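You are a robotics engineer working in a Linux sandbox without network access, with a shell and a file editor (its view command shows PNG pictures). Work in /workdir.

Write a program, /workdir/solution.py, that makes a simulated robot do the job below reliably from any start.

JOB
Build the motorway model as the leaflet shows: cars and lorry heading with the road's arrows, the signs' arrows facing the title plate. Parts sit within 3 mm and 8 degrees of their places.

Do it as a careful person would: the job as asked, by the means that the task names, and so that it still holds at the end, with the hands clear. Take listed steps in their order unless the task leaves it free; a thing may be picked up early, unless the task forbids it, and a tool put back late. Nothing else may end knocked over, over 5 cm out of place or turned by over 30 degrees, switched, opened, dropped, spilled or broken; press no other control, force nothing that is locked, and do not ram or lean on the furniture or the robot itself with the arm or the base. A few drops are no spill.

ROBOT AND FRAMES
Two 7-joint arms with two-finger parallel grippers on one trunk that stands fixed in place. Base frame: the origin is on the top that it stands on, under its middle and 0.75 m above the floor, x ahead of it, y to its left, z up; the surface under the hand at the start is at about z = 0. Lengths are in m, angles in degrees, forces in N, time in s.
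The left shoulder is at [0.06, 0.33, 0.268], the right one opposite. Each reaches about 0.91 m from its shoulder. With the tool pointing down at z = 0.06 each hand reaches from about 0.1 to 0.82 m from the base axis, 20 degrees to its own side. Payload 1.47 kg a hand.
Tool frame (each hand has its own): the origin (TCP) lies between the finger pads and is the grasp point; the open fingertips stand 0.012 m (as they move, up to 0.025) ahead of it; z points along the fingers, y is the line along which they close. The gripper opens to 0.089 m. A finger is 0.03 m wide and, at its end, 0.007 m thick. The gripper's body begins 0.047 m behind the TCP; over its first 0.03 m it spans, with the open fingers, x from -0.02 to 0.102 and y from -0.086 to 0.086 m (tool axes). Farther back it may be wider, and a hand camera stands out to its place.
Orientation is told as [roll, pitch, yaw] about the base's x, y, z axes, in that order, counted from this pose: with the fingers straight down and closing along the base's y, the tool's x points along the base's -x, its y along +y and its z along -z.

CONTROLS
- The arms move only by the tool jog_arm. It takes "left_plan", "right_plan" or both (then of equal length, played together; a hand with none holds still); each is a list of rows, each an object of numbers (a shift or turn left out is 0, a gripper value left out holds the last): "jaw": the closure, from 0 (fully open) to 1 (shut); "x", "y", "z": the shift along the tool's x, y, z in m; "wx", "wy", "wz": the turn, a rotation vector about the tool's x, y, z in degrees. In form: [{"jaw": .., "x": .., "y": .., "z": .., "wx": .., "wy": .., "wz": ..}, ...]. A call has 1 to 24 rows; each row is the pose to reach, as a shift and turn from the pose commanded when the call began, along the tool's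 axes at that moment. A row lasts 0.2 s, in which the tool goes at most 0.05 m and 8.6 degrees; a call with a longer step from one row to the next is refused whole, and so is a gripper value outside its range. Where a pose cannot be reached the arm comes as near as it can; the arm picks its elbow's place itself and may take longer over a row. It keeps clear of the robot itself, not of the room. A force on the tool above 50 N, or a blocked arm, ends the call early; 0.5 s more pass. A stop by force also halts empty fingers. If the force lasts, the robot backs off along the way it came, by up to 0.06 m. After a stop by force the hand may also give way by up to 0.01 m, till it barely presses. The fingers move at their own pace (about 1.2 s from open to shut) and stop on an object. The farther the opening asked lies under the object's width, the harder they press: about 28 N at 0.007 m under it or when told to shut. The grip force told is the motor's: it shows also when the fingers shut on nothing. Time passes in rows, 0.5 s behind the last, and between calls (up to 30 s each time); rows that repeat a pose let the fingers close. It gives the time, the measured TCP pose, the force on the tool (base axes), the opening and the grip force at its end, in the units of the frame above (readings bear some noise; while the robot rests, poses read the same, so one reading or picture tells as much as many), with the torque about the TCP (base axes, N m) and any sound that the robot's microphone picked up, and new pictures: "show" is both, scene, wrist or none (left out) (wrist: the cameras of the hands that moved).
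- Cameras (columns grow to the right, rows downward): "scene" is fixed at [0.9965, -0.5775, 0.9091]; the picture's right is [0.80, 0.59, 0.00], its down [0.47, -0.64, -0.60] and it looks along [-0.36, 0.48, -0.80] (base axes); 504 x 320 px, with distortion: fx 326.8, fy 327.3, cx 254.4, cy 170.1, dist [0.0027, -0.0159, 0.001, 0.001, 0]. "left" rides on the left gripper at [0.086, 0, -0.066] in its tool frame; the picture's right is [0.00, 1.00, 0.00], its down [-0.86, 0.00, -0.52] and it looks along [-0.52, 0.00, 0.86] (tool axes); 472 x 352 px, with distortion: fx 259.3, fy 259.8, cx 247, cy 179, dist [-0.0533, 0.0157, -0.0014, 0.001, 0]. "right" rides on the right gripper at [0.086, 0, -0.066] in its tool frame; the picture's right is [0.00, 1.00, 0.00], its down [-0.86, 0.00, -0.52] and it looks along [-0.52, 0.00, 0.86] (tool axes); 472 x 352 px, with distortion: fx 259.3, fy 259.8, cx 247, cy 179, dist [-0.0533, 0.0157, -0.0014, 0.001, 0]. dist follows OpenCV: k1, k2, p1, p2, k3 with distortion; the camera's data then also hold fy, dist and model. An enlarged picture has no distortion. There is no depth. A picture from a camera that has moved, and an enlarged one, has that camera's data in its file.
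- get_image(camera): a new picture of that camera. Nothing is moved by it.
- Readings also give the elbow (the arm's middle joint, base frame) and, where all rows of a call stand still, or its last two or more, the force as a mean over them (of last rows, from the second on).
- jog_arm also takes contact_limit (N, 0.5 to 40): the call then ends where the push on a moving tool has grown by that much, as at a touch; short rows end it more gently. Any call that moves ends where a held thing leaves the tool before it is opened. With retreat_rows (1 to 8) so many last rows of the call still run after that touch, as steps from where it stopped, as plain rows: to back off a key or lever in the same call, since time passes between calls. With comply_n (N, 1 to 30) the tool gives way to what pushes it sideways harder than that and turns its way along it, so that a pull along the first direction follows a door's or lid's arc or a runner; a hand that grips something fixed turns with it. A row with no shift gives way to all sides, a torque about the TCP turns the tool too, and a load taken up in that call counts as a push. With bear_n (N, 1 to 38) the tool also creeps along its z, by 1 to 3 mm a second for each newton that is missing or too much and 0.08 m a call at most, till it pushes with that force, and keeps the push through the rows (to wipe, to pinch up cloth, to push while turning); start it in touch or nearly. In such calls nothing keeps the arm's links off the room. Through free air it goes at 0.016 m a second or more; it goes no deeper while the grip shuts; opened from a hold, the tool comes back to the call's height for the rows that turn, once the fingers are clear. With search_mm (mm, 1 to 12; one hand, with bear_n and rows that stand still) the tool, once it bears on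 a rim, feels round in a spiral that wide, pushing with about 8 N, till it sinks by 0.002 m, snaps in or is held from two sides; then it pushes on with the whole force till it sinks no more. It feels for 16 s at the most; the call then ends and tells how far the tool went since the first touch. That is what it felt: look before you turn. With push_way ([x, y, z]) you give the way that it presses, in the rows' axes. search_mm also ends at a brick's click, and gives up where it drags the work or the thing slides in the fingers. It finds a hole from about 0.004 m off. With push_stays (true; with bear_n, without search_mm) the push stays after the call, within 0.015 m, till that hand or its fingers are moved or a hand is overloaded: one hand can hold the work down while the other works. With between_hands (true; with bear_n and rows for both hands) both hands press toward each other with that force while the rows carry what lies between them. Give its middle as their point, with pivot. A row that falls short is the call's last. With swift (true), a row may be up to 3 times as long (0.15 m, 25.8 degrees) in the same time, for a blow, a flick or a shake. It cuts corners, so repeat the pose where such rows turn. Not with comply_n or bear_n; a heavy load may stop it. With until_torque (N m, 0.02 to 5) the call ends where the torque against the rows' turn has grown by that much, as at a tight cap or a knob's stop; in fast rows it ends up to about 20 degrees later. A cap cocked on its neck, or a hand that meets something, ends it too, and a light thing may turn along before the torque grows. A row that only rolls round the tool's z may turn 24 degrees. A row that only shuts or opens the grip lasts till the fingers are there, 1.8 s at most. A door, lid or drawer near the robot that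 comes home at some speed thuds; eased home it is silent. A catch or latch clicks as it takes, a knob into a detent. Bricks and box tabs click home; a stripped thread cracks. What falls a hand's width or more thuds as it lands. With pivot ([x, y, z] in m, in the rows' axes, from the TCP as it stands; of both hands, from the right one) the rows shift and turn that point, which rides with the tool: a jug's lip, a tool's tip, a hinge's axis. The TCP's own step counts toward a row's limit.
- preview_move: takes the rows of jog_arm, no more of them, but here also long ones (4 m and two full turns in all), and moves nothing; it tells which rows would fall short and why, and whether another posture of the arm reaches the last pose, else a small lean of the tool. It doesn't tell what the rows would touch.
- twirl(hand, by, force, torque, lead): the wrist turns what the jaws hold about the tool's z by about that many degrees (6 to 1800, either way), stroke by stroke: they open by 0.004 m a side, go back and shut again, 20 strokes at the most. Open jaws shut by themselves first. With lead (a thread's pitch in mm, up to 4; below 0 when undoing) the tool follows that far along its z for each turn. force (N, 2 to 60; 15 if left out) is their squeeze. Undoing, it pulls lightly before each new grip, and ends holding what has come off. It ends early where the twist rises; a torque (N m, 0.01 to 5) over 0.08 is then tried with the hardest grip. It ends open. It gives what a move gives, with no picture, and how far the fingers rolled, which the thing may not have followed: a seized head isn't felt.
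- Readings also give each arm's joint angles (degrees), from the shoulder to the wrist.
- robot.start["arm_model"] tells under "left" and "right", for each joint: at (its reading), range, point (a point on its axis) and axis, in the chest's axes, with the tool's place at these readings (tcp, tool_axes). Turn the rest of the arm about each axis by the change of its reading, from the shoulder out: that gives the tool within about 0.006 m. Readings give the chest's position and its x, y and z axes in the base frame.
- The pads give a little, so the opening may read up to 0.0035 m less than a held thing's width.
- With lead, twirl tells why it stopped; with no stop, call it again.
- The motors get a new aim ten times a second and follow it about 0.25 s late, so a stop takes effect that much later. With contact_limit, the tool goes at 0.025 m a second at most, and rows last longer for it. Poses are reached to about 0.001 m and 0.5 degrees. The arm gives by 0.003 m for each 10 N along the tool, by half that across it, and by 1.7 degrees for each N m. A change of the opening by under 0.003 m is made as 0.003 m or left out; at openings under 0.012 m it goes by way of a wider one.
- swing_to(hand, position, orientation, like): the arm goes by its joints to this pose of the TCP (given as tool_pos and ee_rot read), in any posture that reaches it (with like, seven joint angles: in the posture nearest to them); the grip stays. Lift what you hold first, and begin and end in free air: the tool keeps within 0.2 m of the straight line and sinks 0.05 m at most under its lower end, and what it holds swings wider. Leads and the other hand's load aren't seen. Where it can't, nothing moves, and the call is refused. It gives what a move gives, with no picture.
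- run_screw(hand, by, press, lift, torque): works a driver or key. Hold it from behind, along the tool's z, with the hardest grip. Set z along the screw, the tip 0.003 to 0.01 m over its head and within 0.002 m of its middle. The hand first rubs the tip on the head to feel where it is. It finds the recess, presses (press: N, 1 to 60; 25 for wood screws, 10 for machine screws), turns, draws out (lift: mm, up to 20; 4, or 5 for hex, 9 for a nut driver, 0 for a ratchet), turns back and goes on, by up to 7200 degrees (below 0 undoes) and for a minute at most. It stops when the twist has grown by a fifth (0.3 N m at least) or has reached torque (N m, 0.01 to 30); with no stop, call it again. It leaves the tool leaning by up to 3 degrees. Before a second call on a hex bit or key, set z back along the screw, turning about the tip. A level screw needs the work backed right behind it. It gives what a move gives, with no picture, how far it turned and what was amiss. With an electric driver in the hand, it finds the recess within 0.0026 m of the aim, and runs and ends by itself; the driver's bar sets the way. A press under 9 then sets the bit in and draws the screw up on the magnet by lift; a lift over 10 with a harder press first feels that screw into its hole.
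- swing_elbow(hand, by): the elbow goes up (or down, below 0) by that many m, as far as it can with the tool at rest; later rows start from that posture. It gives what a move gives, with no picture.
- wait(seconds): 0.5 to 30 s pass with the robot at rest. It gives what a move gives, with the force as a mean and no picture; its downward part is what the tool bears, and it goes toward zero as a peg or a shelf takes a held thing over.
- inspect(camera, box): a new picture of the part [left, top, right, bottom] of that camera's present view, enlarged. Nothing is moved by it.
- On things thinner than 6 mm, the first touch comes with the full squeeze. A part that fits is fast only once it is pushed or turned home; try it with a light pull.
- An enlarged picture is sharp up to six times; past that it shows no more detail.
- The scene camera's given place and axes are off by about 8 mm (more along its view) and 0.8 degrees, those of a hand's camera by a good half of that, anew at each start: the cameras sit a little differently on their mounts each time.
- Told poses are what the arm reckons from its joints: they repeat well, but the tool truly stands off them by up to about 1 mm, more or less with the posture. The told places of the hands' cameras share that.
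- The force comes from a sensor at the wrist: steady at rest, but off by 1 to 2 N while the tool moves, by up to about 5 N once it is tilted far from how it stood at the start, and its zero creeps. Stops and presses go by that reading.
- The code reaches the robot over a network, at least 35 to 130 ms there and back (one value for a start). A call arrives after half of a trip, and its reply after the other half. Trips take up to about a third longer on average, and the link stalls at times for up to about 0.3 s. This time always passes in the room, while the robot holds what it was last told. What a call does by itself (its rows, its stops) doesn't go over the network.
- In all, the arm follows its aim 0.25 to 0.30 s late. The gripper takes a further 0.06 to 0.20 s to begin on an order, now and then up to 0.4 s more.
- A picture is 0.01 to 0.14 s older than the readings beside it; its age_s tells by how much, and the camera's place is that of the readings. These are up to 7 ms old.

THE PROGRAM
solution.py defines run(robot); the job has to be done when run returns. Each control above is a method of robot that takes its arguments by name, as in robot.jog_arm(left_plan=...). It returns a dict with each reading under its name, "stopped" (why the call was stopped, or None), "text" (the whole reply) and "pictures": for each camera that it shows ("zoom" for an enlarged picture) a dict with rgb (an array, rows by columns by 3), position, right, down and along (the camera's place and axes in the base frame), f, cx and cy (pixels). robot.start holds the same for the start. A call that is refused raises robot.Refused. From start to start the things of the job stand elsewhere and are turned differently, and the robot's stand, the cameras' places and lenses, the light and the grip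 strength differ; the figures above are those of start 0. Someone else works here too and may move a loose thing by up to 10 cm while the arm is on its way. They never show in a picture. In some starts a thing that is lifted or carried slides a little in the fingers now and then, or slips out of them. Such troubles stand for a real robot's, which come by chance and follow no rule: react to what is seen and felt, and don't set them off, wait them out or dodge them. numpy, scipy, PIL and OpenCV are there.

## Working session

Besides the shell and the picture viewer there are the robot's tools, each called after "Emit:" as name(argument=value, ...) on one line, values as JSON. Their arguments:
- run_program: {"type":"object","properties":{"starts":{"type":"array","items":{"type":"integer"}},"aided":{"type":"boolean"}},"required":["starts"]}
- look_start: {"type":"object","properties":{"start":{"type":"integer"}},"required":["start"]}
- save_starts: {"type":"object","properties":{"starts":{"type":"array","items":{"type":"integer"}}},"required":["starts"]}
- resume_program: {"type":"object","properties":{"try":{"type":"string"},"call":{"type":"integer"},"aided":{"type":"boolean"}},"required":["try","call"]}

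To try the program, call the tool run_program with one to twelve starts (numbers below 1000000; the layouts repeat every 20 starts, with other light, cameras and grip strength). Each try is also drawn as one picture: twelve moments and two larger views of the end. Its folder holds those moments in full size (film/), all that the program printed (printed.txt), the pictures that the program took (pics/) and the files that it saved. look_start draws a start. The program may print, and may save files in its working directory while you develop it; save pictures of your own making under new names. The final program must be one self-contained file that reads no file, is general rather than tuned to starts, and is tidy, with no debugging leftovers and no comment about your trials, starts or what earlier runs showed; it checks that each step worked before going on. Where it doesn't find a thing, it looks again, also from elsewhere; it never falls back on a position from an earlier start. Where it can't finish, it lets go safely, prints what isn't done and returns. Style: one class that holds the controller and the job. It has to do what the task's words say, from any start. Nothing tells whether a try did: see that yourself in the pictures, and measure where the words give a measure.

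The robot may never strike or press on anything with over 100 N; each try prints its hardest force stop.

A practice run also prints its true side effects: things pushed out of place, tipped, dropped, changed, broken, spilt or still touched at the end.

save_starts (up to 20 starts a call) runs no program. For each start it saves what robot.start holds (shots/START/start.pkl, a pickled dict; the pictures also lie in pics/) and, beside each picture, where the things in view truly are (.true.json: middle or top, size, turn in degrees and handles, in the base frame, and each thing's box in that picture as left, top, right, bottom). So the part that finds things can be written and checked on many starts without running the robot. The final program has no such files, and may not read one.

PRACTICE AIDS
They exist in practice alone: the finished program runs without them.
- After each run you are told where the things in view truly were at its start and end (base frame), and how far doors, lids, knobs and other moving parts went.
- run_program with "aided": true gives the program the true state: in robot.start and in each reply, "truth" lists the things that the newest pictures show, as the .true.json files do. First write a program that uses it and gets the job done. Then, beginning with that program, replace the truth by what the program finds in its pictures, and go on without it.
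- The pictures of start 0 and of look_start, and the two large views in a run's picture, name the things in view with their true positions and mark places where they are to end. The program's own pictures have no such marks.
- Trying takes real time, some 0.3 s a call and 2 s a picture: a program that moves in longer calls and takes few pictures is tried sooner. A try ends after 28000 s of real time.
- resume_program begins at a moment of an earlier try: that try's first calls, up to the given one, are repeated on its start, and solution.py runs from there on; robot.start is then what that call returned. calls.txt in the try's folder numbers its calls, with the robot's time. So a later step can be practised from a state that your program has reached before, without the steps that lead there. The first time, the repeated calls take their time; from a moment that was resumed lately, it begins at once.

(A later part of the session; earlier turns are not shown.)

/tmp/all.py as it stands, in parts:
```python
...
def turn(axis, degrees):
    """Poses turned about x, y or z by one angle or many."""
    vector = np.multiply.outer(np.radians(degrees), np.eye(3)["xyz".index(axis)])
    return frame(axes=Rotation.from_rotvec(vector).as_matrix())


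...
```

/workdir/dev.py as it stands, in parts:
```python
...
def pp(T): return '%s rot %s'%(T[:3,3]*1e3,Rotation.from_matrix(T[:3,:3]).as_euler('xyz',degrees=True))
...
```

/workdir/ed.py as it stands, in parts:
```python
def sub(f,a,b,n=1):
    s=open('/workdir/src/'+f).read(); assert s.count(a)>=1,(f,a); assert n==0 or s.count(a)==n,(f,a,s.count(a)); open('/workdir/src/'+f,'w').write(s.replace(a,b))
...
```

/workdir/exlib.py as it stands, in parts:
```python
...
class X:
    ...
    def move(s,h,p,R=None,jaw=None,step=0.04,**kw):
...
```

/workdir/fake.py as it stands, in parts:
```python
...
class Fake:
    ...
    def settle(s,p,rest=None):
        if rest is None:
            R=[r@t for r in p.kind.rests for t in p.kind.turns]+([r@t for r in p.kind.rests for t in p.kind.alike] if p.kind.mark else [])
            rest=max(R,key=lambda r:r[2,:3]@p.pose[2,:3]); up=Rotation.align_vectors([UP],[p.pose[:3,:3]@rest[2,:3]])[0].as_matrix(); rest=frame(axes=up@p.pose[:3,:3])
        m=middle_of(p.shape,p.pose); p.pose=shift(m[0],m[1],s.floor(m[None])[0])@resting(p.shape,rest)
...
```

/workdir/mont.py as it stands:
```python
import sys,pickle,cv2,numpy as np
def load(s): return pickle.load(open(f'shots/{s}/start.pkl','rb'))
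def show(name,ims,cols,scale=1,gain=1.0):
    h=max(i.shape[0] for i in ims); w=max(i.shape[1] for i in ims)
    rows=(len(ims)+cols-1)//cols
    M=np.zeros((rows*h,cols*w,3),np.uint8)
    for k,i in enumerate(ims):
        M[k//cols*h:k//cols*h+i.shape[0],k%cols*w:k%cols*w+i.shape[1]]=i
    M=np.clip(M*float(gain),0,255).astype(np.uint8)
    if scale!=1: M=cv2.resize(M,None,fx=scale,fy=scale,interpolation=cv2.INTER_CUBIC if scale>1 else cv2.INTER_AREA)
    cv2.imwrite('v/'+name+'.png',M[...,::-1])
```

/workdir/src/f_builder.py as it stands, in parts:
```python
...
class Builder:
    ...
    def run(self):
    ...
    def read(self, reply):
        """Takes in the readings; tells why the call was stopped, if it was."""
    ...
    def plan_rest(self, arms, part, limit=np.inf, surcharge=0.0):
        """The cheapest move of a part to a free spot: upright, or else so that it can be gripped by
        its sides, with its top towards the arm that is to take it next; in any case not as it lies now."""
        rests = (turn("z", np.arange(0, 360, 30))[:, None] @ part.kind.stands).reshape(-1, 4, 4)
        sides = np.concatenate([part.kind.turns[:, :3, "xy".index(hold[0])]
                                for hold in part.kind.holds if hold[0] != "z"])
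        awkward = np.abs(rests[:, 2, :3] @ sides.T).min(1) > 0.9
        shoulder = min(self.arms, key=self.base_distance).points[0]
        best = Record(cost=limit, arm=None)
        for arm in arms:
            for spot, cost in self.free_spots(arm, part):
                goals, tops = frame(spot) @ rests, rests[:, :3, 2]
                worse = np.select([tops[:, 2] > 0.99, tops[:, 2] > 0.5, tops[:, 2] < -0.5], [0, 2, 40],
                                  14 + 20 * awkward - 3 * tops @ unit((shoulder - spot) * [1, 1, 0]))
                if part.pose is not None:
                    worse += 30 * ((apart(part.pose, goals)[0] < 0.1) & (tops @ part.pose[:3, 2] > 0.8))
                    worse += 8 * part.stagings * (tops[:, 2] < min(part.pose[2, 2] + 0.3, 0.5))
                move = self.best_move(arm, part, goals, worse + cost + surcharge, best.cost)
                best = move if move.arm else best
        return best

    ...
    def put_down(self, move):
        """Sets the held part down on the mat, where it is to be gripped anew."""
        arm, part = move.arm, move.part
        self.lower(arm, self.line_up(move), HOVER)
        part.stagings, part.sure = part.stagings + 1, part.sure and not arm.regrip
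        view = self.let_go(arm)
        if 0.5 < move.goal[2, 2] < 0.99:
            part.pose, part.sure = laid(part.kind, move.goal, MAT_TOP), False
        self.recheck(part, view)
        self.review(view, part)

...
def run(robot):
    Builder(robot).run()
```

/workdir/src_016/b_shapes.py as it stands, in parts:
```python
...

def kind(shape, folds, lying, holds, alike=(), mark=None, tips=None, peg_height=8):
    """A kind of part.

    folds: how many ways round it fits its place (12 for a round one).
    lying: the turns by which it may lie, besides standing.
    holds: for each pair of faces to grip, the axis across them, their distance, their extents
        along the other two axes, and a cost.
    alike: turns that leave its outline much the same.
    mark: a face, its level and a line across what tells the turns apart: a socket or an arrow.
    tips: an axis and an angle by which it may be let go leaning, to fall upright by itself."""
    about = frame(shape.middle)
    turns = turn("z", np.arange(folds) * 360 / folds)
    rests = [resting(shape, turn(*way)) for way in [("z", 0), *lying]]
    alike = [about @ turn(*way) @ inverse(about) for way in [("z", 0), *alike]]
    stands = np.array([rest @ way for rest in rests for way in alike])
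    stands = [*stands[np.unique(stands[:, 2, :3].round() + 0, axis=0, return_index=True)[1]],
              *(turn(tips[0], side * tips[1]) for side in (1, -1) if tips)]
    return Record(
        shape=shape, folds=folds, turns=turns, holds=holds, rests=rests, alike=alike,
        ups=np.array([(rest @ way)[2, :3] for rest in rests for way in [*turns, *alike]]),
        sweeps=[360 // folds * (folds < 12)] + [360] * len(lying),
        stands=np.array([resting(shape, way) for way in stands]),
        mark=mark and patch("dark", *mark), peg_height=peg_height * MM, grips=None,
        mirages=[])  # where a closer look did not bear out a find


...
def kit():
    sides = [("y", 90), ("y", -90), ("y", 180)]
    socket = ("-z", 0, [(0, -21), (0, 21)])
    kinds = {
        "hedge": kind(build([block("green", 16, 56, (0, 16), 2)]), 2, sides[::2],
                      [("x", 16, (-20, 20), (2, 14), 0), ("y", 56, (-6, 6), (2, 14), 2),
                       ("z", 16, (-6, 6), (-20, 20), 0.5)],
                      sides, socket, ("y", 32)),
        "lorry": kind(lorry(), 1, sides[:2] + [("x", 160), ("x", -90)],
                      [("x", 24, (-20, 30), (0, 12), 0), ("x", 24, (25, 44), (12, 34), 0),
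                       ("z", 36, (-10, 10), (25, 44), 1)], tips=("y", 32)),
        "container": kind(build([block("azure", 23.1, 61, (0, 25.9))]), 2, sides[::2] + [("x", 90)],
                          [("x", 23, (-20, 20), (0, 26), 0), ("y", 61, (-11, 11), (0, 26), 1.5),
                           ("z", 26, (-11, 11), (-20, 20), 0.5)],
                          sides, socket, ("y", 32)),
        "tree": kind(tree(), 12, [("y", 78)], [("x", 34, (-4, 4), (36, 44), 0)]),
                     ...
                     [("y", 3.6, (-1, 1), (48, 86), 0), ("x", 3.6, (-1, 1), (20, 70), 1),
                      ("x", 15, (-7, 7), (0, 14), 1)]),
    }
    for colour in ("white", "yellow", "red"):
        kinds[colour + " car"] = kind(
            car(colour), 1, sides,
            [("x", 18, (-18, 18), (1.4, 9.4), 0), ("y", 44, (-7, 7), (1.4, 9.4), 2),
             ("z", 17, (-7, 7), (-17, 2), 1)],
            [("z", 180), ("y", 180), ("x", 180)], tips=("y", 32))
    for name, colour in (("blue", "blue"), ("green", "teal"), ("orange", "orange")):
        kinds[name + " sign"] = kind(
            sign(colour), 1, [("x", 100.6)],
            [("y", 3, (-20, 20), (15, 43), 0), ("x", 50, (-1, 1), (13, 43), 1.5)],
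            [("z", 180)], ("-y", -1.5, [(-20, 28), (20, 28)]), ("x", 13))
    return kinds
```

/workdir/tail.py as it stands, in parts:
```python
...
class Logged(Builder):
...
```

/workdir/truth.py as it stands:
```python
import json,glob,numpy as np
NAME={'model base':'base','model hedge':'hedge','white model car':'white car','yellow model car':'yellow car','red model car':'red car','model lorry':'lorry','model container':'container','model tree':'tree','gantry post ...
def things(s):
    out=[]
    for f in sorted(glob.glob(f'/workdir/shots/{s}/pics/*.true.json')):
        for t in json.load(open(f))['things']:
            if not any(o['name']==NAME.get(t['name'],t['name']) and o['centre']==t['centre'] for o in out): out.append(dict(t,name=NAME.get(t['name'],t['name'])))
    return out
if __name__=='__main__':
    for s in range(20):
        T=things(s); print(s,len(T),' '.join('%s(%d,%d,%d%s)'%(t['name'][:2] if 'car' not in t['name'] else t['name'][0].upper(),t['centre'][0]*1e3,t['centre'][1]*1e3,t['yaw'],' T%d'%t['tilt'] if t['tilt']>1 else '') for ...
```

```bash
cd /workdir; (OMP_NUM_THREADS=1 timeout 560 python3 fake.py 7 1 > o0.txt 2>&1 &) ; OMP_NUM_THREADS=1 timeout 560 python3 fake.py 14 1 > o1.txt 2>&1; sleep 5; grep -E "==|!!|Giving|Error|Setback" o0.txt o1.txt
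```

```text
o0.txt:Setback: no pose to go to
o0.txt:Setback: no pose to go to
o0.txt:Setback: no pose to go to
o0.txt:Setback: no pose to go to
o1.txt:Setback: the hedge has slipped out of the fingers
o1.txt:Setback: no grip on the hedge: the fingers shut to 50 mm
o1.txt:Setback: no grip on the hedge: the fingers shut to 49 mm
o1.txt:Setback: no grip on the hedge: the fingers shut to 50 mm
o1.txt:Setback: no grip on the hedge: the fingers shut to 49 mm
o1.txt:Setback: no grip on the hedge: the fingers shut to 49 mm
o1.txt:Setback: no grip on the hedge: the fingers shut to 49 mm
o1.txt:Setback: no grip on the hedge: the fingers shut to 49 mm
o1.txt:Setback: no grip on the hedge: the fingers shut to 50 mm
o1.txt:Setback: no grip on the hedge: the fingers shut to 49 mm
o1.txt:Setback: no grip on the hedge: the fingers shut to 49 mm
o1.txt:Setback: no grip on the hedge: the fingers shut to 49 mm
o1.txt:Setback: no grip on the hedge: the fingers shut to 49 mm
o1.txt:Setback: no grip on the hedge: the fingers shut to 49 mm
o1.txt:Setback: no grip on the hedge: the fingers shut to 49 mm
o1.txt:Setback: no grip on the hedge: the fingers shut to 49 mm
o1.txt:Setback: no grip on the hedge: the fingers shut to 49 mm
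o1.txt:Setback: no grip on the hedge: the fingers shut to 49 mm
o1.txt:Giving up: the hedge does not get to its place
o1.txt:== layout 14 home 2 robot t 494 cpu 181 pics 84 calls 317 [] flipped steps 27
```

```bash
cd /workdir; grep -n -B12 -A40 "slipped out" o1.txt | cut -c1-200 | head -110; echo ------; tail -30 o0.txt | cut -c1-200; pgrep -fa fake.py; sed -n 150,230p fake.py
```

```text
35-t98 p31 plan hedge right cost 1.1 w16 tilt 0>0  0.6s
36- recheck p31 0.87 (0.1 0.0 0.1 | -0.0 0.1 -0.0)
37- load w15.0 0.68 0.67 (0.1 -0.3 -0.0 | 0.3 0.0 0.0) dz -0.0
38- base sup 0.93 (0.1 0.2 -0.2 | -0.0 0.0 0.0)
39- lowered -0.2 [-0. -0.]
40- let go [-0.  -0.  -0.2]
41- base sup 0.94 (-0.1 0.1 -0.0 | 0.0 0.0 -0.0)
42- sits hedge True home 0.60 (-0.0 0.0 -0.0 | 0.0 -0.0 -0.1) other 0.64 (0.4 -0.6 1.3 | -12.6 0.9 179.4)
43-t121 p34 plan hedge right cost 1.1 w16 tilt 0>0  0.2s
44- recheck p34 0.87 (0.1 -0.0 0.1 | 0.0 -0.0 -0.1)
45-   ~~ dropped hedge [ 427.753 -150.262   22.   ] rot [-180.       0.     -77.303]
46- load w0.0 0.26 0.32 0.38 (0.0 0.0 0.0 | 0.0 0.0 0.0) dz 0.0
47:Setback: the hedge has slipped out of the fingers
48- find 2 views 2s: hedge -
49- find 5 views 4s: hedge 427,-150,102/0
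50-  ways 0.76/up1/m0.00 0.76/up0/m0.00 0.76/up0/m0.00 0.76/up-1/m0.00 [42, 40, 39]
51- recheck p43 0.70 (0.0 0.0 0.0 | -0.0 -0.1 -0.1)
52-  ways 0.75/up1/m0.00 0.75/up0/m0.00 0.75/up0/m0.00 0.75/up-1/m0.32 [43, 42, 40, 39]
53- ident hedge 1 looks (427.8 -150.3 22.0 | 180.0 0.1 -77.2)
54-t151 p44 plan hedge right cost 4.3 w56 tilt 15>15  0.6s
55- recheck p44 0.82 (0.0 0.1 -0.0 | -0.0 -0.0 -0.1)
56- load w55.0 0.79 0.39 (-0.1 -0.0 -0.2 | -0.0 -0.4 -0.0) dz -0.2
57- base sup 0.89 (0.0 -0.1 -0.1 | -0.1 0.0 0.0)
58- lowered -0.3 [0. 0.]
59- let go [ 0.   0.  -0.3]
60- base sup 0.92 (-0.1 -0.0 -0.2 | -0.1 -0.0 0.1)
61- sits hedge True home 0.71 (0.1 -0.0 0.1 | -0.0 0.0 -0.0) other 0.73 (0.7 0.2 0.7 | 1.6 -0.5 179.6)
62-t174 p47 plan hedge right cost 32.5 w56 tilt 59>29 STAGE (429.0 -35.9 14.0 | 150.0 90.0 0.0) 1.4s
63- recheck p47 0.81 (0.0 -0.2 0.1 | 0.0 0.1 0.1)
64- recheck p48 0.82 (0.1 -0.4 -0.0 | -0.0 -0.0 -0.0)
65-Setback: no grip on the hedge: the fingers shut to 50 mm
66-t190 p49 plan hedge left cost 33.0 w56 tilt 30>60 STAGE (402.1 -91.9 14.0 | 90.0 90.0 0.0) 1.4s
67- recheck p49 0.80 (-0.3 0.1 0.0 | 0.0 -0.0 -0.2)
68- recheck p50 0.79 (0.3 0.4 0.1 | 0.0 -0.0 -0.5)
69-Setback: no grip on the hedge: the fingers shut to 49 mm
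70-t214 p51 plan hedge left cost 31.3 w56 tilt 59>29 STAGE (429.0 -35.9 14.0 | 150.0 90.0 0.0) 1.3s
71- recheck p51 0.82 (0.0 0.1 -0.1 | -0.0 0.0 0.3)
72- recheck p52 0.83 (-0.1 -0.3 -0.0 | 0.0 -0.0 -0.0)
73-Setback: no grip on the hedge: the fingers shut to 50 mm
74-t230 p53 plan hedge right cost 34.5 w56 tilt 30>60 STAGE (422.1 -47.9 14.0 | -90.0 90.0 0.0) 1.4s
75- recheck p53 0.79 (0.2 -0.0 0.1 | -0.0 -0.0 0.3)
76- recheck p54 0.78 (-0.1 0.5 -0.0 | -0.0 -0.0 0.2)
77-Setback: no grip on the hedge: the fingers shut to 49 mm
78-t248 p55 plan hedge right cost 36.0 w56 tilt 59>29 STAGE (429.0 -35.9 14.0 | 150.0 90.0 0.0) 1.4s
79- recheck p55 0.81 (-0.1 -0.1 -0.1 | 0.0 0.0 -0.0)
80- recheck p56 0.81 (0.0 -0.0 0.1 | -0.0 0.0 0.1)
81-Setback: no grip on the hedge: the fingers shut to 49 mm
82-t263 p57 plan hedge right cost 37.7 w56 tilt 30>60 STAGE (422.1 -47.9 14.0 | -90.0 90.0 0.0) 1.3s
83- recheck p57 0.79 (-0.0 0.1 0.0 | 0.0 -0.1 0.1)
84- recheck p58 0.79 (-0.0 0.6 -0.1 | -0.0 0.0 0.1)
85-Setback: no grip on the hedge: the fingers shut to 49 mm
86-t279 p59 plan hedge left cost 35.3 w56 tilt 59>29 STAGE (429.0 -35.9 14.0 | 150.0 90.0 0.0) 1.3s
87- recheck p59 0.82 (0.1 -0.1 -0.0 | 0.0 0.0 0.1)
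------
   ~~ slide [2.546 0.    3.684] rot [  0.    -11.511   0.   ]
 load w22.1 0.35 0.32 0.83 (0.0 5.4 -3.4 | 11.7 0.0 -0.0) dz -3.4
 base sup 0.95 (-0.1 0.3 -0.0 | -0.0 -0.0 -0.0)
 load w22.1 0.83 0.83 (-0.0 -0.0 0.1 | -0.0 -0.0 0.1) dz 0.1
 base sup 0.95 (-0.1 -0.0 0.0 | 0.0 -0.0 0.1)
 lowered -0.2 [0. 0.]
 let go [ 0.   0.  -0.2]
 base sup 0.95 (0.1 -0.1 0.1 | -0.0 -0.0 -0.1)
 sits container True home 0.85 (-0.1 -0.1 -0.0 | 0.1 -0.0 0.0) other 0.85 (-0.0 0.0 -0.1 | 0.4 -0.1 0.0)
 ident tree 0 looks (505.1 238.1 5.9 | -0.1 -0.0 9.6)
 ident tree 0 looks (670.0 193.1 6.1 | -0.1 0.1 -2.7)
 ident tree 0 looks (580.0 241.0 5.9 | -0.0 0.1 0.6)
t303 p53 plan tree left cost 0.2 w34 tilt 0>0  0.7s
 recheck p53 0.79 (0.1 0.0 0.2 | 0.0 0.0 -0.7)
 load w32.1 0.66 0.66 (-0.1 0.0 0.1 | -0.0 0.2 0.0) dz 0.1
 base sup 0.96 (-0.1 0.2 -0.0 | -0.0 0.0 0.0)
 lowered -0.2 [0. 0.]
 let go [ 0.   0.  -0.2]
 base sup 0.96 (0.0 -0.1 -0.0 | -0.0 0.0 0.0)
 sits tree True home 0.63 (0.0 0.0 0.1 | 0.1 0.1 -0.2) other 0.65 (0.1 0.1 0.4 | 0.3 -0.2 179.5)
t325 p56 plan tree left cost 0.2 w34 tilt 0>0  0.4s
 recheck p56 0.78 (0.1 -0.1 0.1 | 0.1 -0.1 0.7)
 load w32.1 0.66 0.66 (0.0 0.1 0.1 | -0.1 0.2 0.0) dz 0.1
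 base sup 0.97 (-0.2 0.3 -0.3 | -0.0 -0.0 0.0)
 lowered 0.2 [ 0. -0.]
 let go [ 0.  -0.   0.2]
 base sup 0.98 (0.1 0.1 0.0 | -0.0 -0.0 -0.0)
 sits tree True home 0.65 (0.1 0.1 0.1 | -0.0 0.0 -0.2) other 0.66 (0.3 0.2 0.5 | 0.1 0.1 179.7)
t346 p59 plan tree left cost 0.2 w34 tilt 0>0  0.2s
 recheck p59 0.78 (0.2 -0.1 0.1 | 0.1 -0.1 -0.3)
5466 timeout 560 python3 fake.py 7 1
            while True:
                p.pose=shift(*r.normal(0,.06,2))@P; s.settle(p,turn('z',r.uniform(0,360))@p.kind.rests[r.integers(len(p.kind.rests))])
                if s.free(p.shape,p.pose,.005,p) and p.pose[0,3]<.7: break
            print('   ~~ dropped',p.name,pp(p.pose)); return 'the held thing left the tool'
        L=[p for p in s.parts if p.home is None and all(p is not b.load for b in s.arms.values())]
        if s.trouble and L and not a.load and r.random()<.04*s.trouble:
            p=min(L,key=lambda p:np.linalg.norm(p.pose[:2,3]-a.pose[:2,3])); P=p.pose
            for _ in range(50):
                p.pose=shift(*r.uniform(-.07,.07,2))@P; s.settle(p)
                if s.free(p.shape,p.pose,.015,p) and p.pose[0,3]<.7: print('   ~~ moved',p.name,pp(p.pose)); break
            else: p.pose=P
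    def swing_to(s,hand,position,orientation,like):
        a=s.arms[hand]; T=frame(position,Rotation.from_euler('xyz',orientation,degrees=True).as_matrix())@DOWN
        q,c=reach(a,T[None],np.radians(like)); 
        if not np.isfinite(c[0]): raise Refused('no')
        n=int(np.abs(q[0]-a.q).max()/.08)+2; s.t+=.8+np.degrees(np.abs(q[0]-a.q).max())/50; Q=np.linspace(a.q,q[0],n)
        for qq,P in zip(Q,forward(a,Q)[0]): s.step(a,qq,P,False)
        a.pose=T; return s.reply(s.disturb(a))
    def jog_arm(s,left_plan=None,right_plan=None,contact_limit=None,bear_n=None,search_mm=None,push_way=None,**kw):
        a=s.arms['left' if left_plan else 'right']; rows=left_plan or right_plan; assert 1<=len(rows)<=24; T0=a.pose; s.t+=.5+.2*len(rows); prev=T0
        if bear_n:
            st=s.seat_of(a.load) if a.load else None
            if st and st[2]<(.0016 if not search_mm else .005):
                if search_mm: print('   search needed, off by %.1f'%(st[2]*1e3)); s.t+=5
                print('   pressed, off by %.1f'%(st[2]*1e3))
                a.pose=shift(*(st[0][:3,3]-a.load.pose[:3,3]))@a.pose; a.load.pose=st[0]; a.held=inverse(a.pose)@st[0]; a.q=reach(a,a.pose[None],a.q)[0][0]
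            else: print('   press missed',st and st[1:3])
            return s.reply(None)
        for r in rows:
            T=nudged(T0,np.array([r.get(k,0) for k in('x','y','z','wx','wy','wz')])*np.repeat([1,np.pi/180],3)); d,an=apart(prev,T); assert d<=.05 and an<=8.6,(d,an)
            if contact_limit: s.t+=max(d/.025-.2,0)
            if d+an>1e-6:
                S=in_steps(prev,[T],.0005 if contact_limit and a.load else .01); Q,c=reach(a,S,a.q)
                if not np.isfinite(c).all(): s.note('jog falls short'); return s.reply(None)
                for q,P in zip(Q,S):
                    if s.step(a,q,P,contact_limit): return s.reply('touch')
                if a.load: a.load.home=None
            prev=T
            if 'jaw' in r:
                w=.089*(1-r['jaw']); s.t+=1
                if w>a.w and a.load:
                    st=s.seat_of(a.load)
                    if st and st[1]<.004 and st[2]<.0016: a.load.pose=st[0]; a.load.home=st[3]
                    else: s.settle(a.load)
                    a.load=None
                if w<a.w:
                    for p in s.parts:
                        c=carry(inverse(a.pose)@p.pose,p.shape.skin); c=c[(np.abs(c[:,0])<.015)&(np.abs(c[:,1])<a.w/2)&(c[:,2]<fingertip(a.w))&(c[:,2]>-.03)]
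                        if len(c) and r['jaw']==1:
                            Ra=(inverse(a.pose)@p.pose)[:3,:3]; y=Ra[:,np.argmax(np.abs(Ra[1]))]; y=y*np.sign(y[1])
                            fix=frame(axes=Rotation.align_vectors([[0,1,0]],[y])[0].as_matrix()) if p.name!='tree' else np.eye(4); fix=frame(c.mean(0))@fix@frame(-c.mean(0)); c=carry(fix,c)
                            a.held=shift(y=-(c[:,1].max()+c[:,1].min())/2)@fix@inverse(a.pose)@p.pose; w=np.ptp(c[:,1])-.001; a.load=p; p.pose=a.pose@a.held; break
                a.w=max(w,0)
        return s.reply(None)
if __name__=='__main__':
    tr=float(sys.argv[2]) if len(sys.argv)>2 else 0; seed=int(sys.argv[3]) if len(sys.argv)>3 else 0
    exec(open('/workdir/tail.py').read().split('#--run')[0],dev.__dict__)
    for k in map(int,sys.argv[1].split(',')):
        r=Fake(k,tr,seed); t=time.time()
        b=dev.Logged(r); b.run()
        print('== layout',k,'home',sum(p.home is not None for p in r.parts),'robot t %.0f cpu %.0f pics %d calls %d'%(r.t,time.time()-t,r.npic,r.ncall),r.events,'flipped steps',getattr(r,'flips',0))
```

```bash
cd /workdir; head -36 o1.txt | cut -c1-420; python3 - <<'E'
from truth import things
for t in things(14): print(t['name'],[round(x*1e3) for x in t['centre']],round(t['yaw']),round(t['tilt']))
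E
ls runs | tr '\n' ' '
```

```text
/workdir/src/f_builder.py:89: UserWarning: Gimbal lock detected. Setting third angle to zero since it is not possible to uniquely determine all angles.
  move = self.plan(place)
 leaf 0.66 (327.5 -307.3 2.0 | 60.0 0.0 92.5) mat (528.7 -277.0 6.0 | 0.0 0.0 -0.2)
 cal right sup 0.91 (498.7 -297.8 22.0 | -0.0 0.0 90.0) (-0.0 -3.3 3.0 | 0.1 0.0 0.0)
 cal right sup 0.91 (501.9 -300.1 22.0 | -0.0 -0.0 89.9) (-3.6 -3.8 2.8 | 0.1 -0.1 0.1)
 cal right sup 0.84 (502.0 -300.1 22.0 | -0.0 -0.0 90.0) (-3.8 -3.8 2.9 | 0.1 -0.0 0.0)
 cal right sup 0.91 (502.0 -300.0 22.0 | 0.0 -0.0 90.0) (-3.8 -3.7 2.9 | 0.1 -0.0 0.0)
 cal left sup 0.84 (502.0 -300.0 22.0 | 0.0 -0.0 90.0) (-1.8 1.2 1.5 | -0.5 -0.3 0.1)
 cal left sup 0.92 (502.0 -300.0 22.0 | 0.0 -0.0 90.0) (-1.8 1.5 1.4 | -0.5 -0.3 0.1)
 cal left sup 0.90 (502.0 -300.0 22.0 | 0.0 -0.0 90.0) (-1.8 1.5 1.4 | -0.5 -0.3 0.1)
 cal left sup 0.85 (502.1 -300.0 22.0 | 0.0 -0.0 90.0) (-1.6 1.5 1.5 | -0.5 -0.4 0.1)
 mat 0.45 (522.2 -300.0 6.0 | 0.0 0.0 -0.0) leaf (330.5 -303.3 2.0 | 60.0 0.0 92.4)
 mat 0.54 (522.1 -299.9 6.0 | 0.0 0.0 -0.0) leaf (330.5 -303.3 2.0 | 60.0 0.0 92.4)
 find 23 views 96s: hedge 455,17,84/0, hedge 398,-133,85/0, hedge 277,-34,54/0, white car 517,-110,95/0, yellow car 675,-179,42/0, red car 593,-6,-138/0, lorry 351,60,17/11, container 579,97,18/0, tree 492,66,-10/0, tree 630,-103,1/0, tree 513,-63,-8/0, post 568,-475,63/0, post 448,-582,25/0, beam 443,-712,55/0, blue sign 640,-531,-7/0, green sign 435,-515,59/0, orange sign 506,-708,-97/0, lamp 596,-615,151/0, lamp 5
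  ways 0.84/up1/m0.00 0.84/up0/m0.00 0.84/up0/m0.00 0.84/up-1/m-1.00 [11, 12, 13, 10]
 recheck p24 0.88 (-0.2 0.1 0.2 | 0.0 -0.0 -0.0)
  ways 0.84/up1/m0.00 0.84/up0/m-1.00 0.84/up0/m0.00 0.84/up-1/m-1.00 [24, 11, 12, 13]
 recheck p25 0.83 (0.3 -0.0 -0.0 | -0.0 0.0 -0.2)
  ways 0.85/up1/m0.00 0.85/up0/m-1.00 0.85/up0/m-1.00 0.85/up-1/m-1.00 [25, 24, 11, 12]
 ident hedge 2 looks (455.0 17.0 5.9 | -0.0 0.0 84.1)
  ways 0.83/up1/m0.00 0.83/up0/m0.00 0.83/up0/m-1.00 0.83/up-1/m-1.00 [25, 21, 8, 7]
 recheck p26 0.86 (-0.1 0.2 0.2 | 0.0 0.0 -0.1)
  ways 0.84/up1/m0.00 0.84/up0/m-1.00 0.84/up0/m-1.00 0.84/up-1/m-1.00 [26, 25, 21, 8]
 ident hedge 1 looks (398.0 -133.0 6.0 | 0.0 -0.1 84.9)
  ways 0.84/up1/m0.00 0.84/up0/m0.00 0.84/up0/m-1.00 0.84/up-1/m-1.00 [26, 25, 21, 13]
 recheck p27 0.82 (-0.1 -0.1 -0.0 | 0.0 -0.0 0.0)
  ways 0.84/up1/m0.00 0.84/up0/m0.00 0.84/up0/m-1.00 0.84/up-1/m-1.00 [27, 26, 25, 21]
 recheck p28 0.81 (0.2 0.1 0.0 | 0.0 -0.0 0.1)
  ways 0.85/up1/m0.00 0.85/up0/m0.00 0.85/up0/m-1.00 0.85/up-1/m-1.00 [27, 28, 26, 25]
 recheck p29 0.82 (0.0 -0.1 -0.0 | -0.0 0.0 -0.2)
  ways 0.85/up1/m0.00 0.85/up0/m0.00 0.85/up0/m0.00 0.85/up-1/m-1.00 [29, 27, 28, 26]
 recheck p30 0.83 (0.1 0.0 0.1 | -0.0 0.0 -0.4)
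  ways 0.86/up1/m0.00 0.85/up0/m0.00 0.86/up0/m-1.00 0.85/up-1/m-1.00 [30, 29, 27, 28]
 ident hedge 4 looks (277.1 -35.0 0.1 | 0.0 0.0 54.1)
t98 p31 plan hedge right cost 1.1 w16 tilt 0>0  0.6s
 recheck p31 0.87 (0.1 0.0 0.1 | -0.0 0.1 -0.0)
base [502, -300, 18] 90 0
hedge [277, -35, 8] 54 0
hedge [398, -133, 14] -95 0
hedge [455, 17, 14] -96 0
white car [517, -110, 14] 96 0
yellow car [675, -179, 14] 43 0
red car [593, -7, 14] -138 0
lorry [352, 61, 22] 17 11
container [579, 98, 19] 19 0
tree [630, -103, 34] -28 0
tree [513, -63, 34] 51 0
tree [492, 66, 34] 140 0
post [568, -476, 44] 153 0
lamp [597, -615, 51] 151 0
post [449, -583, 44] -63 0
lamp [597, -690, 51] 169 0
002_start1 003_start7 004_start0 005_start0 005_start3 006_start3 006_start5 007_start3 007_start5 008_start19 008_start4 009_start20 009_start23 010_start28 010_start29 011_start40 011_start44 012_start22 012_start25 012_start35 012_start36 013_start45 013_start48 013_start55 013_start56 014_start30 014_start41 014_start65 014_start68 015_start26 015_start37 015_start39 015_start43 016_start27 016_start31 016_start32 016_start33 016_start34 016_start38 016_start46 016_start85 
```

```bash
cd /workdir; python3 - <<'E'
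from ed import *
B='b_shapes.py'; F='f_builder.py'
sub(B,'''    tips: an axis and an angle by which it may be let go leaning, to fall upright by itself."""''',
'''    tips: an axis and the angles at which it may be let go leaning, to fall upright or on its side."""''')
sub(B,'''              *(turn(tips[0], side * tips[1]) for side in (1, -1) if tips)]''',
'''              *(turn(tips[0], side * angle) for side in (1, -1) for angle in tips[1:])]''')
sub(B,'mark=None, tips=None,','mark=None, tips=(),')
sub(B,'''sides, socket, ("y", 32)),''','''sides, socket, ("y", 32, 122)),''',2)
sub(B,'''("x", 180)], tips=("y", 32))''','''("x", 180)], tips=("y", 32, 122))''')
sub(F,'''tops[:, 2] < -0.5], [0, 2, 40],''','''tops[:, 2] < -0.6], [0, 2, 40],''')
sub(F,'''        if 0.5 < move.goal[2, 2] < 0.99:''','''        if 0.5 < abs(move.goal[2, 2]) < 0.99:''')
E
./mk.sh dev; cat > t_flip.py <<'E'
from fake import *
import fake
exec(open('/workdir/tail.py').read().split('#--run')[0],dev.__dict__)
k=int(sys.argv[1]); r=Fake(k,0,int(sys.argv[2])); rng=np.random.default_rng(int(sys.argv[2]))
for name in ('hedge','red car','container','yellow car'):
    p=[p for p in r.parts if p.name==name][-1]; r.settle(p,turn('z',rng.uniform(0,360))@turn('y',180)); print(name,pp(p.pose))
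b=dev.Logged(r); b.places=b.places[:8]; b.run()
print('==',sum(p.home is not None for p in r.parts),r.events)
E
pgrep -fa fake.py; grep -E "==|!!|Giving|Error|Setback" o0.txt
(OMP_NUM_THREADS=1 timeout 560 python3 t_flip.py 3 1 > o0.txt 2>&1 &) ; OMP_NUM_THREADS=1 timeout 560 python3 t_flip.py 12 2 > o1.txt 2>&1; sleep 20; grep -E "==|!!|Giving|Error|Setback|plan" o0.txt o1.txt | cut -c1-170
```

```text
2245 solution.py
Setback: no pose to go to
Setback: no pose to go to
Setback: no pose to go to
Setback: no pose to go to
Setback: the post does not lie as it did
Setback: the orange sign does not lie as it did
Setback: the lamp has slipped out of the fingers
== layout 7 home 18 robot t 646 cpu 221 pics 105 calls 398 [] flipped steps 92
o0.txt:t102 p29 plan hedge left cost 1.1 w16 tilt 0>0  0.5s
o0.txt:t125 p32 plan hedge left cost 1.1 w16 tilt 0>0  0.1s
o0.txt:t148 p35 plan hedge left cost 21.5 w56 tilt 29>27 STAGE (407.8 -196.6 20.2 | 180.0 58.0 30.0) 1.6s
o0.txt:t178 p39 plan hedge left cost 22.2 w56 tilt 14>42 STAGE (405.6 -197.9 9.2 | 0.0 32.0 -150.0) 1.7s
o0.txt:t210 p44 plan hedge left cost 1.0 w16 tilt 0>0  0.1s
o0.txt:t233 p47 plan white car left cost 5.6 w44 tilt 5>15  0.4s
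o0.txt:t275 p51 plan yellow car left cost 20.6 w44 tilt 29>27 STAGE (408.2 -196.4 21.8 | 180.0 58.0 30.0) 1.7s
o0.txt:t298 p54 plan yellow car left cost 22.2 w44 tilt 15>42 STAGE (405.8 -197.7 10.0 | 0.0 32.0 -150.0) 1.4s
o0.txt:t319 p57 plan yellow car left cost 1.3 w18 tilt 0>0  0.0s
o0.txt:t345 p60 plan red car left cost 21.5 w44 tilt 45>12 STAGE (408.2 -196.4 21.8 | -180.0 -58.0 -150.0) 1.7s
o0.txt:t375 p63 plan red car left cost 22.3 w44 tilt 14>43 STAGE (405.8 -197.7 10.0 | 0.0 -32.0 30.0) 1.5s
o0.txt:t398 p66 plan red car left cost 1.4 w18 tilt 0>0  0.0s
o0.txt:t423 p69 plan lorry left cost 3.3 w24 tilt 15>15  0.7s
o0.txt:t452 p73 plan container left cost 19.9 w61 tilt 30>27 STAGE (427.5 209.5 29.5 | -180.0 -58.0 -120.0) 2.2s
o0.txt:t475 p76 plan container left cost 20.9 w61 tilt 44>13 STAGE (427.9 203.4 12.1 | 0.0 -32.0 30.0) 2.1s
o0.txt:t502 p80 plan container left cost 0.8 w23 tilt 0>0  0.1s
o0.txt:== 8 []
o1.txt:Setback: no pose to go to
o1.txt:Setback: no pose to go to
o1.txt:Setback: no pose to go to
o1.txt:t111 p27 plan hedge left cost 1.0 w16 tilt 0>0  0.5s
o1.txt:t133 p30 plan hedge left cost 4.8 w56 tilt 15>15  0.7s
o1.txt:t158 p33 plan hedge left cost 24.0 w56 tilt 0>58 STAGE (488.0 263.4 20.2 | -180.0 -58.0 -150.0) 1.8s
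o1.txt:t186 p37 plan hedge right cost 13.7 w56 tilt 29>59  0.1s
o1.txt:Setback: no grip on the hedge: the fingers shut to 48 mm
o1.txt:t206 p39 plan hedge right cost 16.5 w56 tilt 30>59  1.3s
o1.txt:Setback: no grip on the hedge: the fingers shut to 48 mm
o1.txt:t217 p41 plan hedge right cost 20.4 w56 tilt 30>59  1.3s
o1.txt:Setback: no grip on the hedge: the fingers shut to 48 mm
o1.txt:t228 p43 plan hedge right cost 22.1 w56 tilt 30>27 STAGE (405.8 198.0 9.2 | -0.0 -32.0 -30.0) 1.6s
o1.txt:t257 p47 plan hedge right cost 1.1 w16 tilt 0>0  0.1s
o1.txt:t280 p50 plan white car left cost 2.4 w18 tilt 0>0  0.4s
o1.txt:t311 p53 plan yellow car left cost 20.7 w44 tilt 29>27 STAGE (405.7 206.4 21.8 | -180.0 -58.0 -120.0) 1.7s
o1.txt:t334 p56 plan yellow car left cost 22.5 w44 tilt 30>27 STAGE (406.6 200.1 10.0 | 0.0 -32.0 0.0) 1.5s
o1.txt:t361 p59 plan yellow car left cost 1.3 w18 tilt 0>0  0.1s
o1.txt:t386 p62 plan red car left cost 20.8 w44 tilt 45>12 STAGE (405.7 206.4 21.8 | -180.0 -58.0 -120.0) 1.7s
o1.txt:t414 p65 plan red car left cost 22.2 w44 tilt 30>27 STAGE (406.6 200.1 10.0 | 0.0 -32.0 0.0) 1.5s
o1.txt:t437 p68 plan red car left cost 1.4 w18 tilt 0>0  0.1s
o1.txt:t463 p71 plan lorry left cost 0.9 w24 tilt 0>0  0.4s
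o1.txt:t487 p74 plan container left cost 20.7 w61 tilt 29>28 STAGE (427.6 209.6 29.5 | 180.0 58.0 60.0) 2.2s
o1.txt:t519 p78 plan container left cost 20.9 w61 tilt 29>27 STAGE (428.0 203.5 12.1 | 0.0 32.0 -150.0) 2.2s
o1.txt:t541 p81 plan container left cost 0.9 w23 tilt 0>0  0.1s
o1.txt:== 8 []
```

```bash
cd /workdir; (OMP_NUM_THREADS=1 timeout 560 python3 fake.py 14 1 > o1.txt 2>&1 &) ; OMP_NUM_THREADS=1 timeout 560 python3 fake.py 7 1 > o0.txt 2>&1; sleep 15; grep -E "==|!!|Giving|Error|Setback|~~|built|Not in" o0.txt o1.txt | cut -c1-170; tail -42 o0.txt | cut -c1-200
```

```text
o0.txt:Setback: no pose to go to
o0.txt:Setback: no pose to go to
o0.txt:Setback: no pose to go to
o0.txt:Setback: no pose to go to
o0.txt:   ~~ slide [-2.243  0.     0.416] rot [0.    1.588 0.   ]
o0.txt:   ~~ slide [2.546 0.    3.684] rot [  0.    -11.511   0.   ]
o0.txt:   ~~ moved post [ 543.184 -212.839    6.   ] rot [  0.   0. -39.]
o0.txt:Setback: the post does not lie as it did
o0.txt:   ~~ moved orange sign [ 539.039 -408.471    0.   ] rot [  0.      0.    -61.183]
o0.txt:Setback: the orange sign does not lie as it did
o0.txt:   ~~ dropped lamp [649.717  69.638   6.   ] rot [  0.     0.   -98.15]
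o0.txt:Setback: the lamp has slipped out of the fingers
o0.txt:The model is built.
o0.txt:== layout 7 home 18 robot t 646 cpu 220 pics 105 calls 398 [] flipped steps 92
o1.txt:   ~~ dropped hedge [ 427.753 -150.262   22.   ] rot [-180.       0.     -77.303]
o1.txt:Setback: the hedge has slipped out of the fingers
o1.txt:   ~~ dropped lorry [ 454.201 -117.178   18.1  ] rot [-149.212   90.       0.   ]
o1.txt:Setback: the lorry has slipped out of the fingers
o1.txt:Setback: the lorry does not lie as it did
o1.txt:   ~~ moved lorry [407.003  36.057  52.   ] rot [ -90.       0.    -179.947]
o1.txt:Setback: the lorry does not lie as it did
o1.txt:Setback: the lorry does not lie as it did
o1.txt:   ~~ dropped post [348.596 -94.066   0.   ] rot [   0.     0.  -139.6]
o1.txt:Setback: the post has slipped out of the fingers
o1.txt:   ~~ slide [0.075 0.    0.373] rot [ 0.    -4.453  0.   ]
o1.txt:Setback: the post does not go onto its peg
o1.txt:   ~~ moved orange sign [ 450.62  -687.735    6.   ] rot [ 0.     0.    82.294]
 find 1 views 1s: orange sign 538,-408,118/0
 recheck p82 0.08 (-58.1 -23.7 -5.7 | 0.3 -0.1 0.1)
Setback: the orange sign does not lie as it did
  ways 0.78/up1/m0.00 0.78/up1/m0.48 [82]
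 ident orange sign 0 looks (538.5 -408.6 0.3 | -0.3 0.1 -61.3)
t516 p83 plan orange sign right cost 1.5 w3 tilt 0>0  0.4s
 recheck p83 0.84 (-0.2 0.4 0.1 | 0.4 -0.1 0.3)
 load w2.0 0.83 0.58 (-0.2 -0.2 -0.1 | -0.0 -0.1 0.1) dz -0.1
 base sup 0.95 (0.0 -0.4 -0.0 | 0.0 -0.0 -0.1)
 lowered 0.2 [-0. -0.]
 let go [-0.  -0.   0.2]
 base sup 0.94 (0.2 -0.1 -0.1 | -0.0 0.0 0.1)
 sits orange sign True home 0.73 (-0.2 -0.2 -0.0 | 0.2 -0.0 0.0) other 0.75 (-0.7 -0.1 0.8 | 0.2 -0.4 180.0)
 ident lamp 0 looks (596.9 -264.8 5.8 | 0.0 -0.0 151.1)
 ident lamp 0 looks (596.9 -340.1 5.8 | 0.2 0.0 168.5)
t555 p86 plan lamp right cost 1.5 w3 tilt 0>0  1.5s
 recheck p86 0.83 (-0.4 0.1 0.2 | 0.1 0.0 -0.1)
 load w0.8 0.69 0.68 (-0.1 -0.0 0.0 | 0.0 -0.0 -0.0) dz 0.0
 base sup 0.96 (-0.2 0.3 -0.0 | -0.0 0.0 -0.1)
 lowered -0.2 [-0. -0.]
 let go [-0.  -0.  -0.2]
 base sup 0.96 (-0.0 0.0 -0.1 | -0.0 0.1 0.0)
 sits lamp True home 0.67 (-0.1 0.1 0.1 | -0.0 -0.0 -0.1) other 0.68 (-0.4 0.1 0.8 | -0.4 0.0 179.9)
t576 p89 plan lamp right cost 0.4 w3 tilt 0>0  0.3s
 recheck p89 0.83 (-0.2 -0.3 0.2 | -0.1 -0.1 0.4)
   ~~ dropped lamp [649.717  69.638   6.   ] rot [  0.     0.   -98.15]
 load w0.0 0.12 0.11 0.15 (0.0 0.0 0.0 | 0.0 0.0 0.0) dz 0.0
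Setback: the lamp has slipped out of the fingers
 find 9 views 4s: lamp 649,69,81/0
 ident lamp 0 looks (649.7 69.7 5.9 | -0.1 -0.0 81.9)
t611 p100 plan lamp left cost 0.3 w3 tilt 0>0  0.1s
 recheck p100 0.84 (0.1 -0.2 0.1 | 0.1 -0.0 0.1)
 load w1.6 0.69 0.68 (-0.3 -0.0 0.1 | 0.0 0.1 0.0) dz 0.1
 base sup 0.97 (-0.0 -0.3 -0.0 | 0.0 0.0 -0.0)
 lowered -0.3 [ 0. -0.]
 let go [ 0.  -0.  -0.3]
 base sup 0.98 (0.2 -0.0 -0.1 | 0.0 0.0 -0.1)
 sits lamp True home 0.74 (-0.1 0.1 0.0 | 0.0 -0.0 -0.0) other 0.75 (-0.2 0.1 0.3 | 0.0 -0.0 -0.0)
 base sup 0.97 (-0.3 -0.0 -0.0 | -0.0 0.0 0.0)
 base sup 0.98 (0.1 0.2 0.1 | 0.0 -0.1 -0.0)
The model is built.
== layout 7 home 18 robot t 646 cpu 220 pics 105 calls 398 [] flipped steps 92
```

```bash
cd /workdir; grep -E "lowered|let go|pressed|missed|plan" o0.txt | cut -c1-100 | awk '/plan/{p=$0} /lowered/{ if ($2>1||$2<-1) print p, $0} /press/{print p,$0}'; grep -E "sits" o0.txt | cut -c1-150; tail -30 o1.txt | cut -c1-170
```

```text
t140 p33 plan hedge left cost 2.5 w16 tilt 14>15  0.3s  lowered 5.6 [ 0. -0.]
t140 p33 plan hedge left cost 2.5 w16 tilt 14>15  0.3s    press missed (np.float64(0.007800064675618022), np.float64(0.0016128732838322803))
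t417 p70 plan beam left cost 1.5 w15 tilt 14>15  0.4s  lowered 6.6 [0. 0.]
t417 p70 plan beam left cost 1.5 w15 tilt 14>15  0.4s    pressed, off by 0.8
 sits hedge True home 0.62 (-0.0 0.1 -0.1 | -0.1 -0.0 -0.3) other 0.63 (0.1 0.2 -0.3 | -0.6 -0.2 -0.4)
 sits hedge True home 0.54 (0.0 0.0 -0.1 | -0.1 0.0 -0.3) other 0.55 (-1.0 0.8 9.8 | -3.7 -0.2 0.5)
 sits hedge True home 0.48 (0.1 0.0 -0.0 | 0.0 -0.0 -0.4) other 0.54 (-0.2 -0.4 9.8 | -0.5 -2.1 0.3)
 sits white car True home 0.72 (-0.1 0.1 -0.0 | -0.1 0.0 0.1) other 0.74 (0.0 -1.4 2.1 | -1.2 -0.2 0.1)
 sits yellow car True home 0.79 (-0.0 0.1 0.1 | -0.1 -0.0 -0.0) other 0.79 (0.0 0.2 0.4 | -0.6 -0.1 -0.0)
 sits red car True home 0.75 (0.0 -0.1 0.1 | 0.0 -0.0 -0.1) other 0.72 (0.1 -1.4 2.1 | -0.9 -0.5 -0.1)
 sits lorry True home 0.73 (-0.1 -0.0 -0.1 | 0.1 0.1 -0.1) other 0.73 (-0.1 -0.0 -0.2 | 0.2 0.2 -0.1)
 sits container True home 0.85 (-0.1 -0.1 -0.0 | 0.1 -0.0 0.0) other 0.85 (-0.0 0.0 -0.1 | 0.4 -0.1 0.0)
 sits tree True home 0.63 (0.0 0.0 0.1 | 0.1 0.1 -0.2) other 0.65 (0.1 0.1 0.4 | 0.3 -0.2 179.5)
 sits tree True home 0.65 (0.1 0.1 0.1 | -0.0 0.0 -0.2) other 0.66 (0.3 0.2 0.5 | 0.1 0.1 179.7)
 sits tree True home 0.65 (0.1 -0.0 0.0 | 0.0 0.1 -0.1) other 0.66 (0.3 0.0 0.4 | -0.4 0.2 -179.9)
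 sits post True home 0.74 (-0.0 -0.2 0.0 | 0.1 -0.1 0.1) other 0.75 (-0.1 -0.7 1.2 | 0.1 0.7 -180.0)
 sits post True home 0.73 (0.1 -0.1 0.0 | 0.1 -0.1 0.0) other 0.73 (0.1 -0.3 1.0 | 0.1 -0.1 -0.2)
 sits beam True home 0.50 (0.3 -0.2 0.5 | -0.0 -0.2 0.0) other 0.49 (1.6 -0.3 2.2 | -1.2 0.3 180.0)
 sits blue sign True home 0.69 (-0.1 0.0 0.0 | 0.1 -0.0 0.0) other 0.73 (-0.6 0.1 0.7 | 0.1 -0.4 180.0)
 sits green sign True home 0.74 (0.1 -0.2 0.0 | -0.0 0.1 -0.1) other 0.74 (0.3 -0.3 0.7 | -0.1 0.3 -0.1)
 sits orange sign True home 0.73 (-0.2 -0.2 -0.0 | 0.2 -0.0 0.0) other 0.75 (-0.7 -0.1 0.8 | 0.2 -0.4 180.0)
 sits lamp True home 0.67 (-0.1 0.1 0.1 | -0.0 -0.0 -0.1) other 0.68 (-0.4 0.1 0.8 | -0.4 0.0 179.9)
 sits lamp True home 0.74 (-0.1 0.1 0.0 | 0.0 -0.0 -0.0) other 0.75 (-0.2 0.1 0.3 | 0.0 -0.0 -0.0)
t755 p128 plan orange sign right cost 0.9 w3 tilt 0>0  0.3s
 recheck p128 0.84 (0.0 0.0 0.0 | -0.0 0.0 0.3)
 load w2.0 0.81 0.81 (0.2 0.1 -0.1 | 0.0 -0.0 -0.0) dz -0.1
 base sup 0.96 (0.1 0.1 0.1 | 0.0 -0.0 -0.0)
 lowered -0.3 [-0.  -0.1]
 let go [-0.  -0.1 -0.3]
 base sup 0.96 (0.3 -0.2 0.2 | 0.0 -0.1 0.1)
 sits orange sign True home 0.70 (0.1 0.1 -0.0 | 0.1 0.0 -0.1) other 0.69 (0.3 0.2 0.5 | 0.2 0.1 -0.1)
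 ident lamp 0 looks (597.0 -615.0 5.9 | 0.0 -0.0 151.0)
 ident lamp 0 looks (596.8 -690.1 6.0 | 0.0 0.0 -11.2)
t778 p131 plan lamp right cost 1.7 w3 tilt 0>0  1.2s
 recheck p131 0.79 (-0.2 0.0 0.1 | 0.1 0.1 0.0)
 load w0.8 0.67 0.65 (-0.1 0.0 0.0 | 0.0 0.1 0.2) dz 0.0
 base sup 0.97 (-0.5 0.0 -0.0 | 0.0 0.0 -0.0)
 lowered -0.2 [-0.   0.1]
 let go [-0.   0.1 -0.2]
 base sup 0.97 (0.1 -0.0 -0.2 | -0.0 0.0 -0.1)
 sits lamp True home 0.70 (-0.2 0.0 -0.0 | 0.1 0.0 -0.1) other 0.71 (-0.4 0.0 0.4 | 0.1 0.0 -0.1)
t799 p134 plan lamp right cost 1.0 w3 tilt 14>15  0.2s
 recheck p134 0.76 (0.3 0.4 -0.0 | 0.0 0.0 0.1)
 load w1.6 0.60 0.54 (0.2 0.0 0.0 | -0.0 -0.1 0.1) dz 0.0
 base sup 0.98 (0.0 -0.0 -0.1 | 0.0 -0.0 0.1)
 lowered -0.3 [0. 0.]
 let go [ 0.   0.  -0.3]
 base sup 0.98 (-0.0 0.1 -0.0 | 0.0 0.0 0.0)
 sits lamp True home 0.72 (0.1 0.2 -0.0 | 0.1 0.1 -0.2) other 0.72 (0.2 0.2 0.6 | 0.1 0.3 -0.2)
 base sup 0.97 (-0.1 -0.1 -0.0 | -0.0 -0.0 -0.1)
 base sup 0.97 (0.1 0.2 -0.0 | -0.0 0.0 0.1)
The model is built.
== layout 14 home 19 robot t 831 cpu 238 pics 139 calls 537 [] flipped steps 27
```

```bash
cd /workdir; grep -n -B14 -A12 "t140 p33" o0.txt | cut -c1-170; grep -h -E "lowered" runs/01[456]*/printed.txt | awk '{print int($2+10.5)-10}' | sort -n | uniq -c
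```

```text
37- load w15.0 0.64 0.54 (0.0 -0.2 0.0 | 0.2 0.0 0.0) dz 0.0
38- base sup 0.92 (0.0 0.1 -0.1 | -0.0 -0.0 -0.1)
39- lowered -0.2 [0.1 0. ]
40- let go [ 0.1  0.  -0.2]
41- base sup 0.93 (0.2 0.1 -0.0 | -0.0 -0.1 0.1)
42- sits hedge True home 0.62 (-0.0 0.1 -0.1 | -0.1 -0.0 -0.3) other 0.63 (0.1 0.2 -0.3 | -0.6 -0.2 -0.4)
43-t118 p30 plan hedge left cost 1.1 w16 tilt 0>0  0.3s
44- recheck p30 0.87 (-0.1 -0.0 0.0 | 0.0 0.0 0.1)
45- load w15.0 0.69 0.68 (0.1 -0.2 -0.0 | 0.1 -0.0 0.1) dz -0.0
46- base sup 0.90 (-0.2 -0.0 -0.1 | -0.1 0.0 0.0)
47- lowered -0.2 [ 0. -0.]
48- let go [ 0.  -0.  -0.2]
49- base sup 0.90 (0.1 -0.0 0.0 | -0.0 -0.0 -0.1)
50- sits hedge True home 0.54 (0.0 0.0 -0.1 | -0.1 0.0 -0.3) other 0.55 (-1.0 0.8 9.8 | -3.7 -0.2 0.5)
51:t140 p33 plan hedge left cost 2.5 w16 tilt 14>15  0.3s
52- recheck p33 0.86 (0.2 -0.1 0.3 | 0.0 -0.0 -0.0)
53-   ~~ slide [-2.243  0.     0.416] rot [0.    1.588 0.   ]
54- load w15.0 0.48 0.54 (0.0 -0.0 -2.5 | -0.0 0.0 0.0) dz -2.5
55- base sup 0.93 (-0.1 0.2 -0.2 | -0.0 -0.0 -0.0)
56- lowered 5.6 [ 0. -0.]
57-   press missed (np.float64(0.007800064675618022), np.float64(0.0016128732838322803))
58- let go [ 0.  -0.   5.6]
59- base sup 0.95 (0.2 -0.0 -0.2 | -0.0 -0.1 -0.0)
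60- sits hedge True home 0.48 (0.1 0.0 -0.0 | 0.0 -0.0 -0.4) other 0.54 (-0.2 -0.4 9.8 | -0.5 -2.1 0.3)
61-  ways 0.68/up1/m0.00 0.36/up1/m0.00 0.60/up-1/m0.00 0.54/up-1/m0.00 [20, 25, 17, 16]
62- recheck p36 0.70 (-0.4 0.2 0.1 | 0.1 -0.4 -0.7)
63-  ways 0.68/up1/m0.00 0.33/up1/m0.00 0.44/up-1/m0.00 0.39/up-1/m0.00 [36, 20, 25, 17]
     26 -1
    173 0
     45 1
      3 2
      1 3
      1 4
     14 6
      4 7
      6 8
      5 9
      3 11
```

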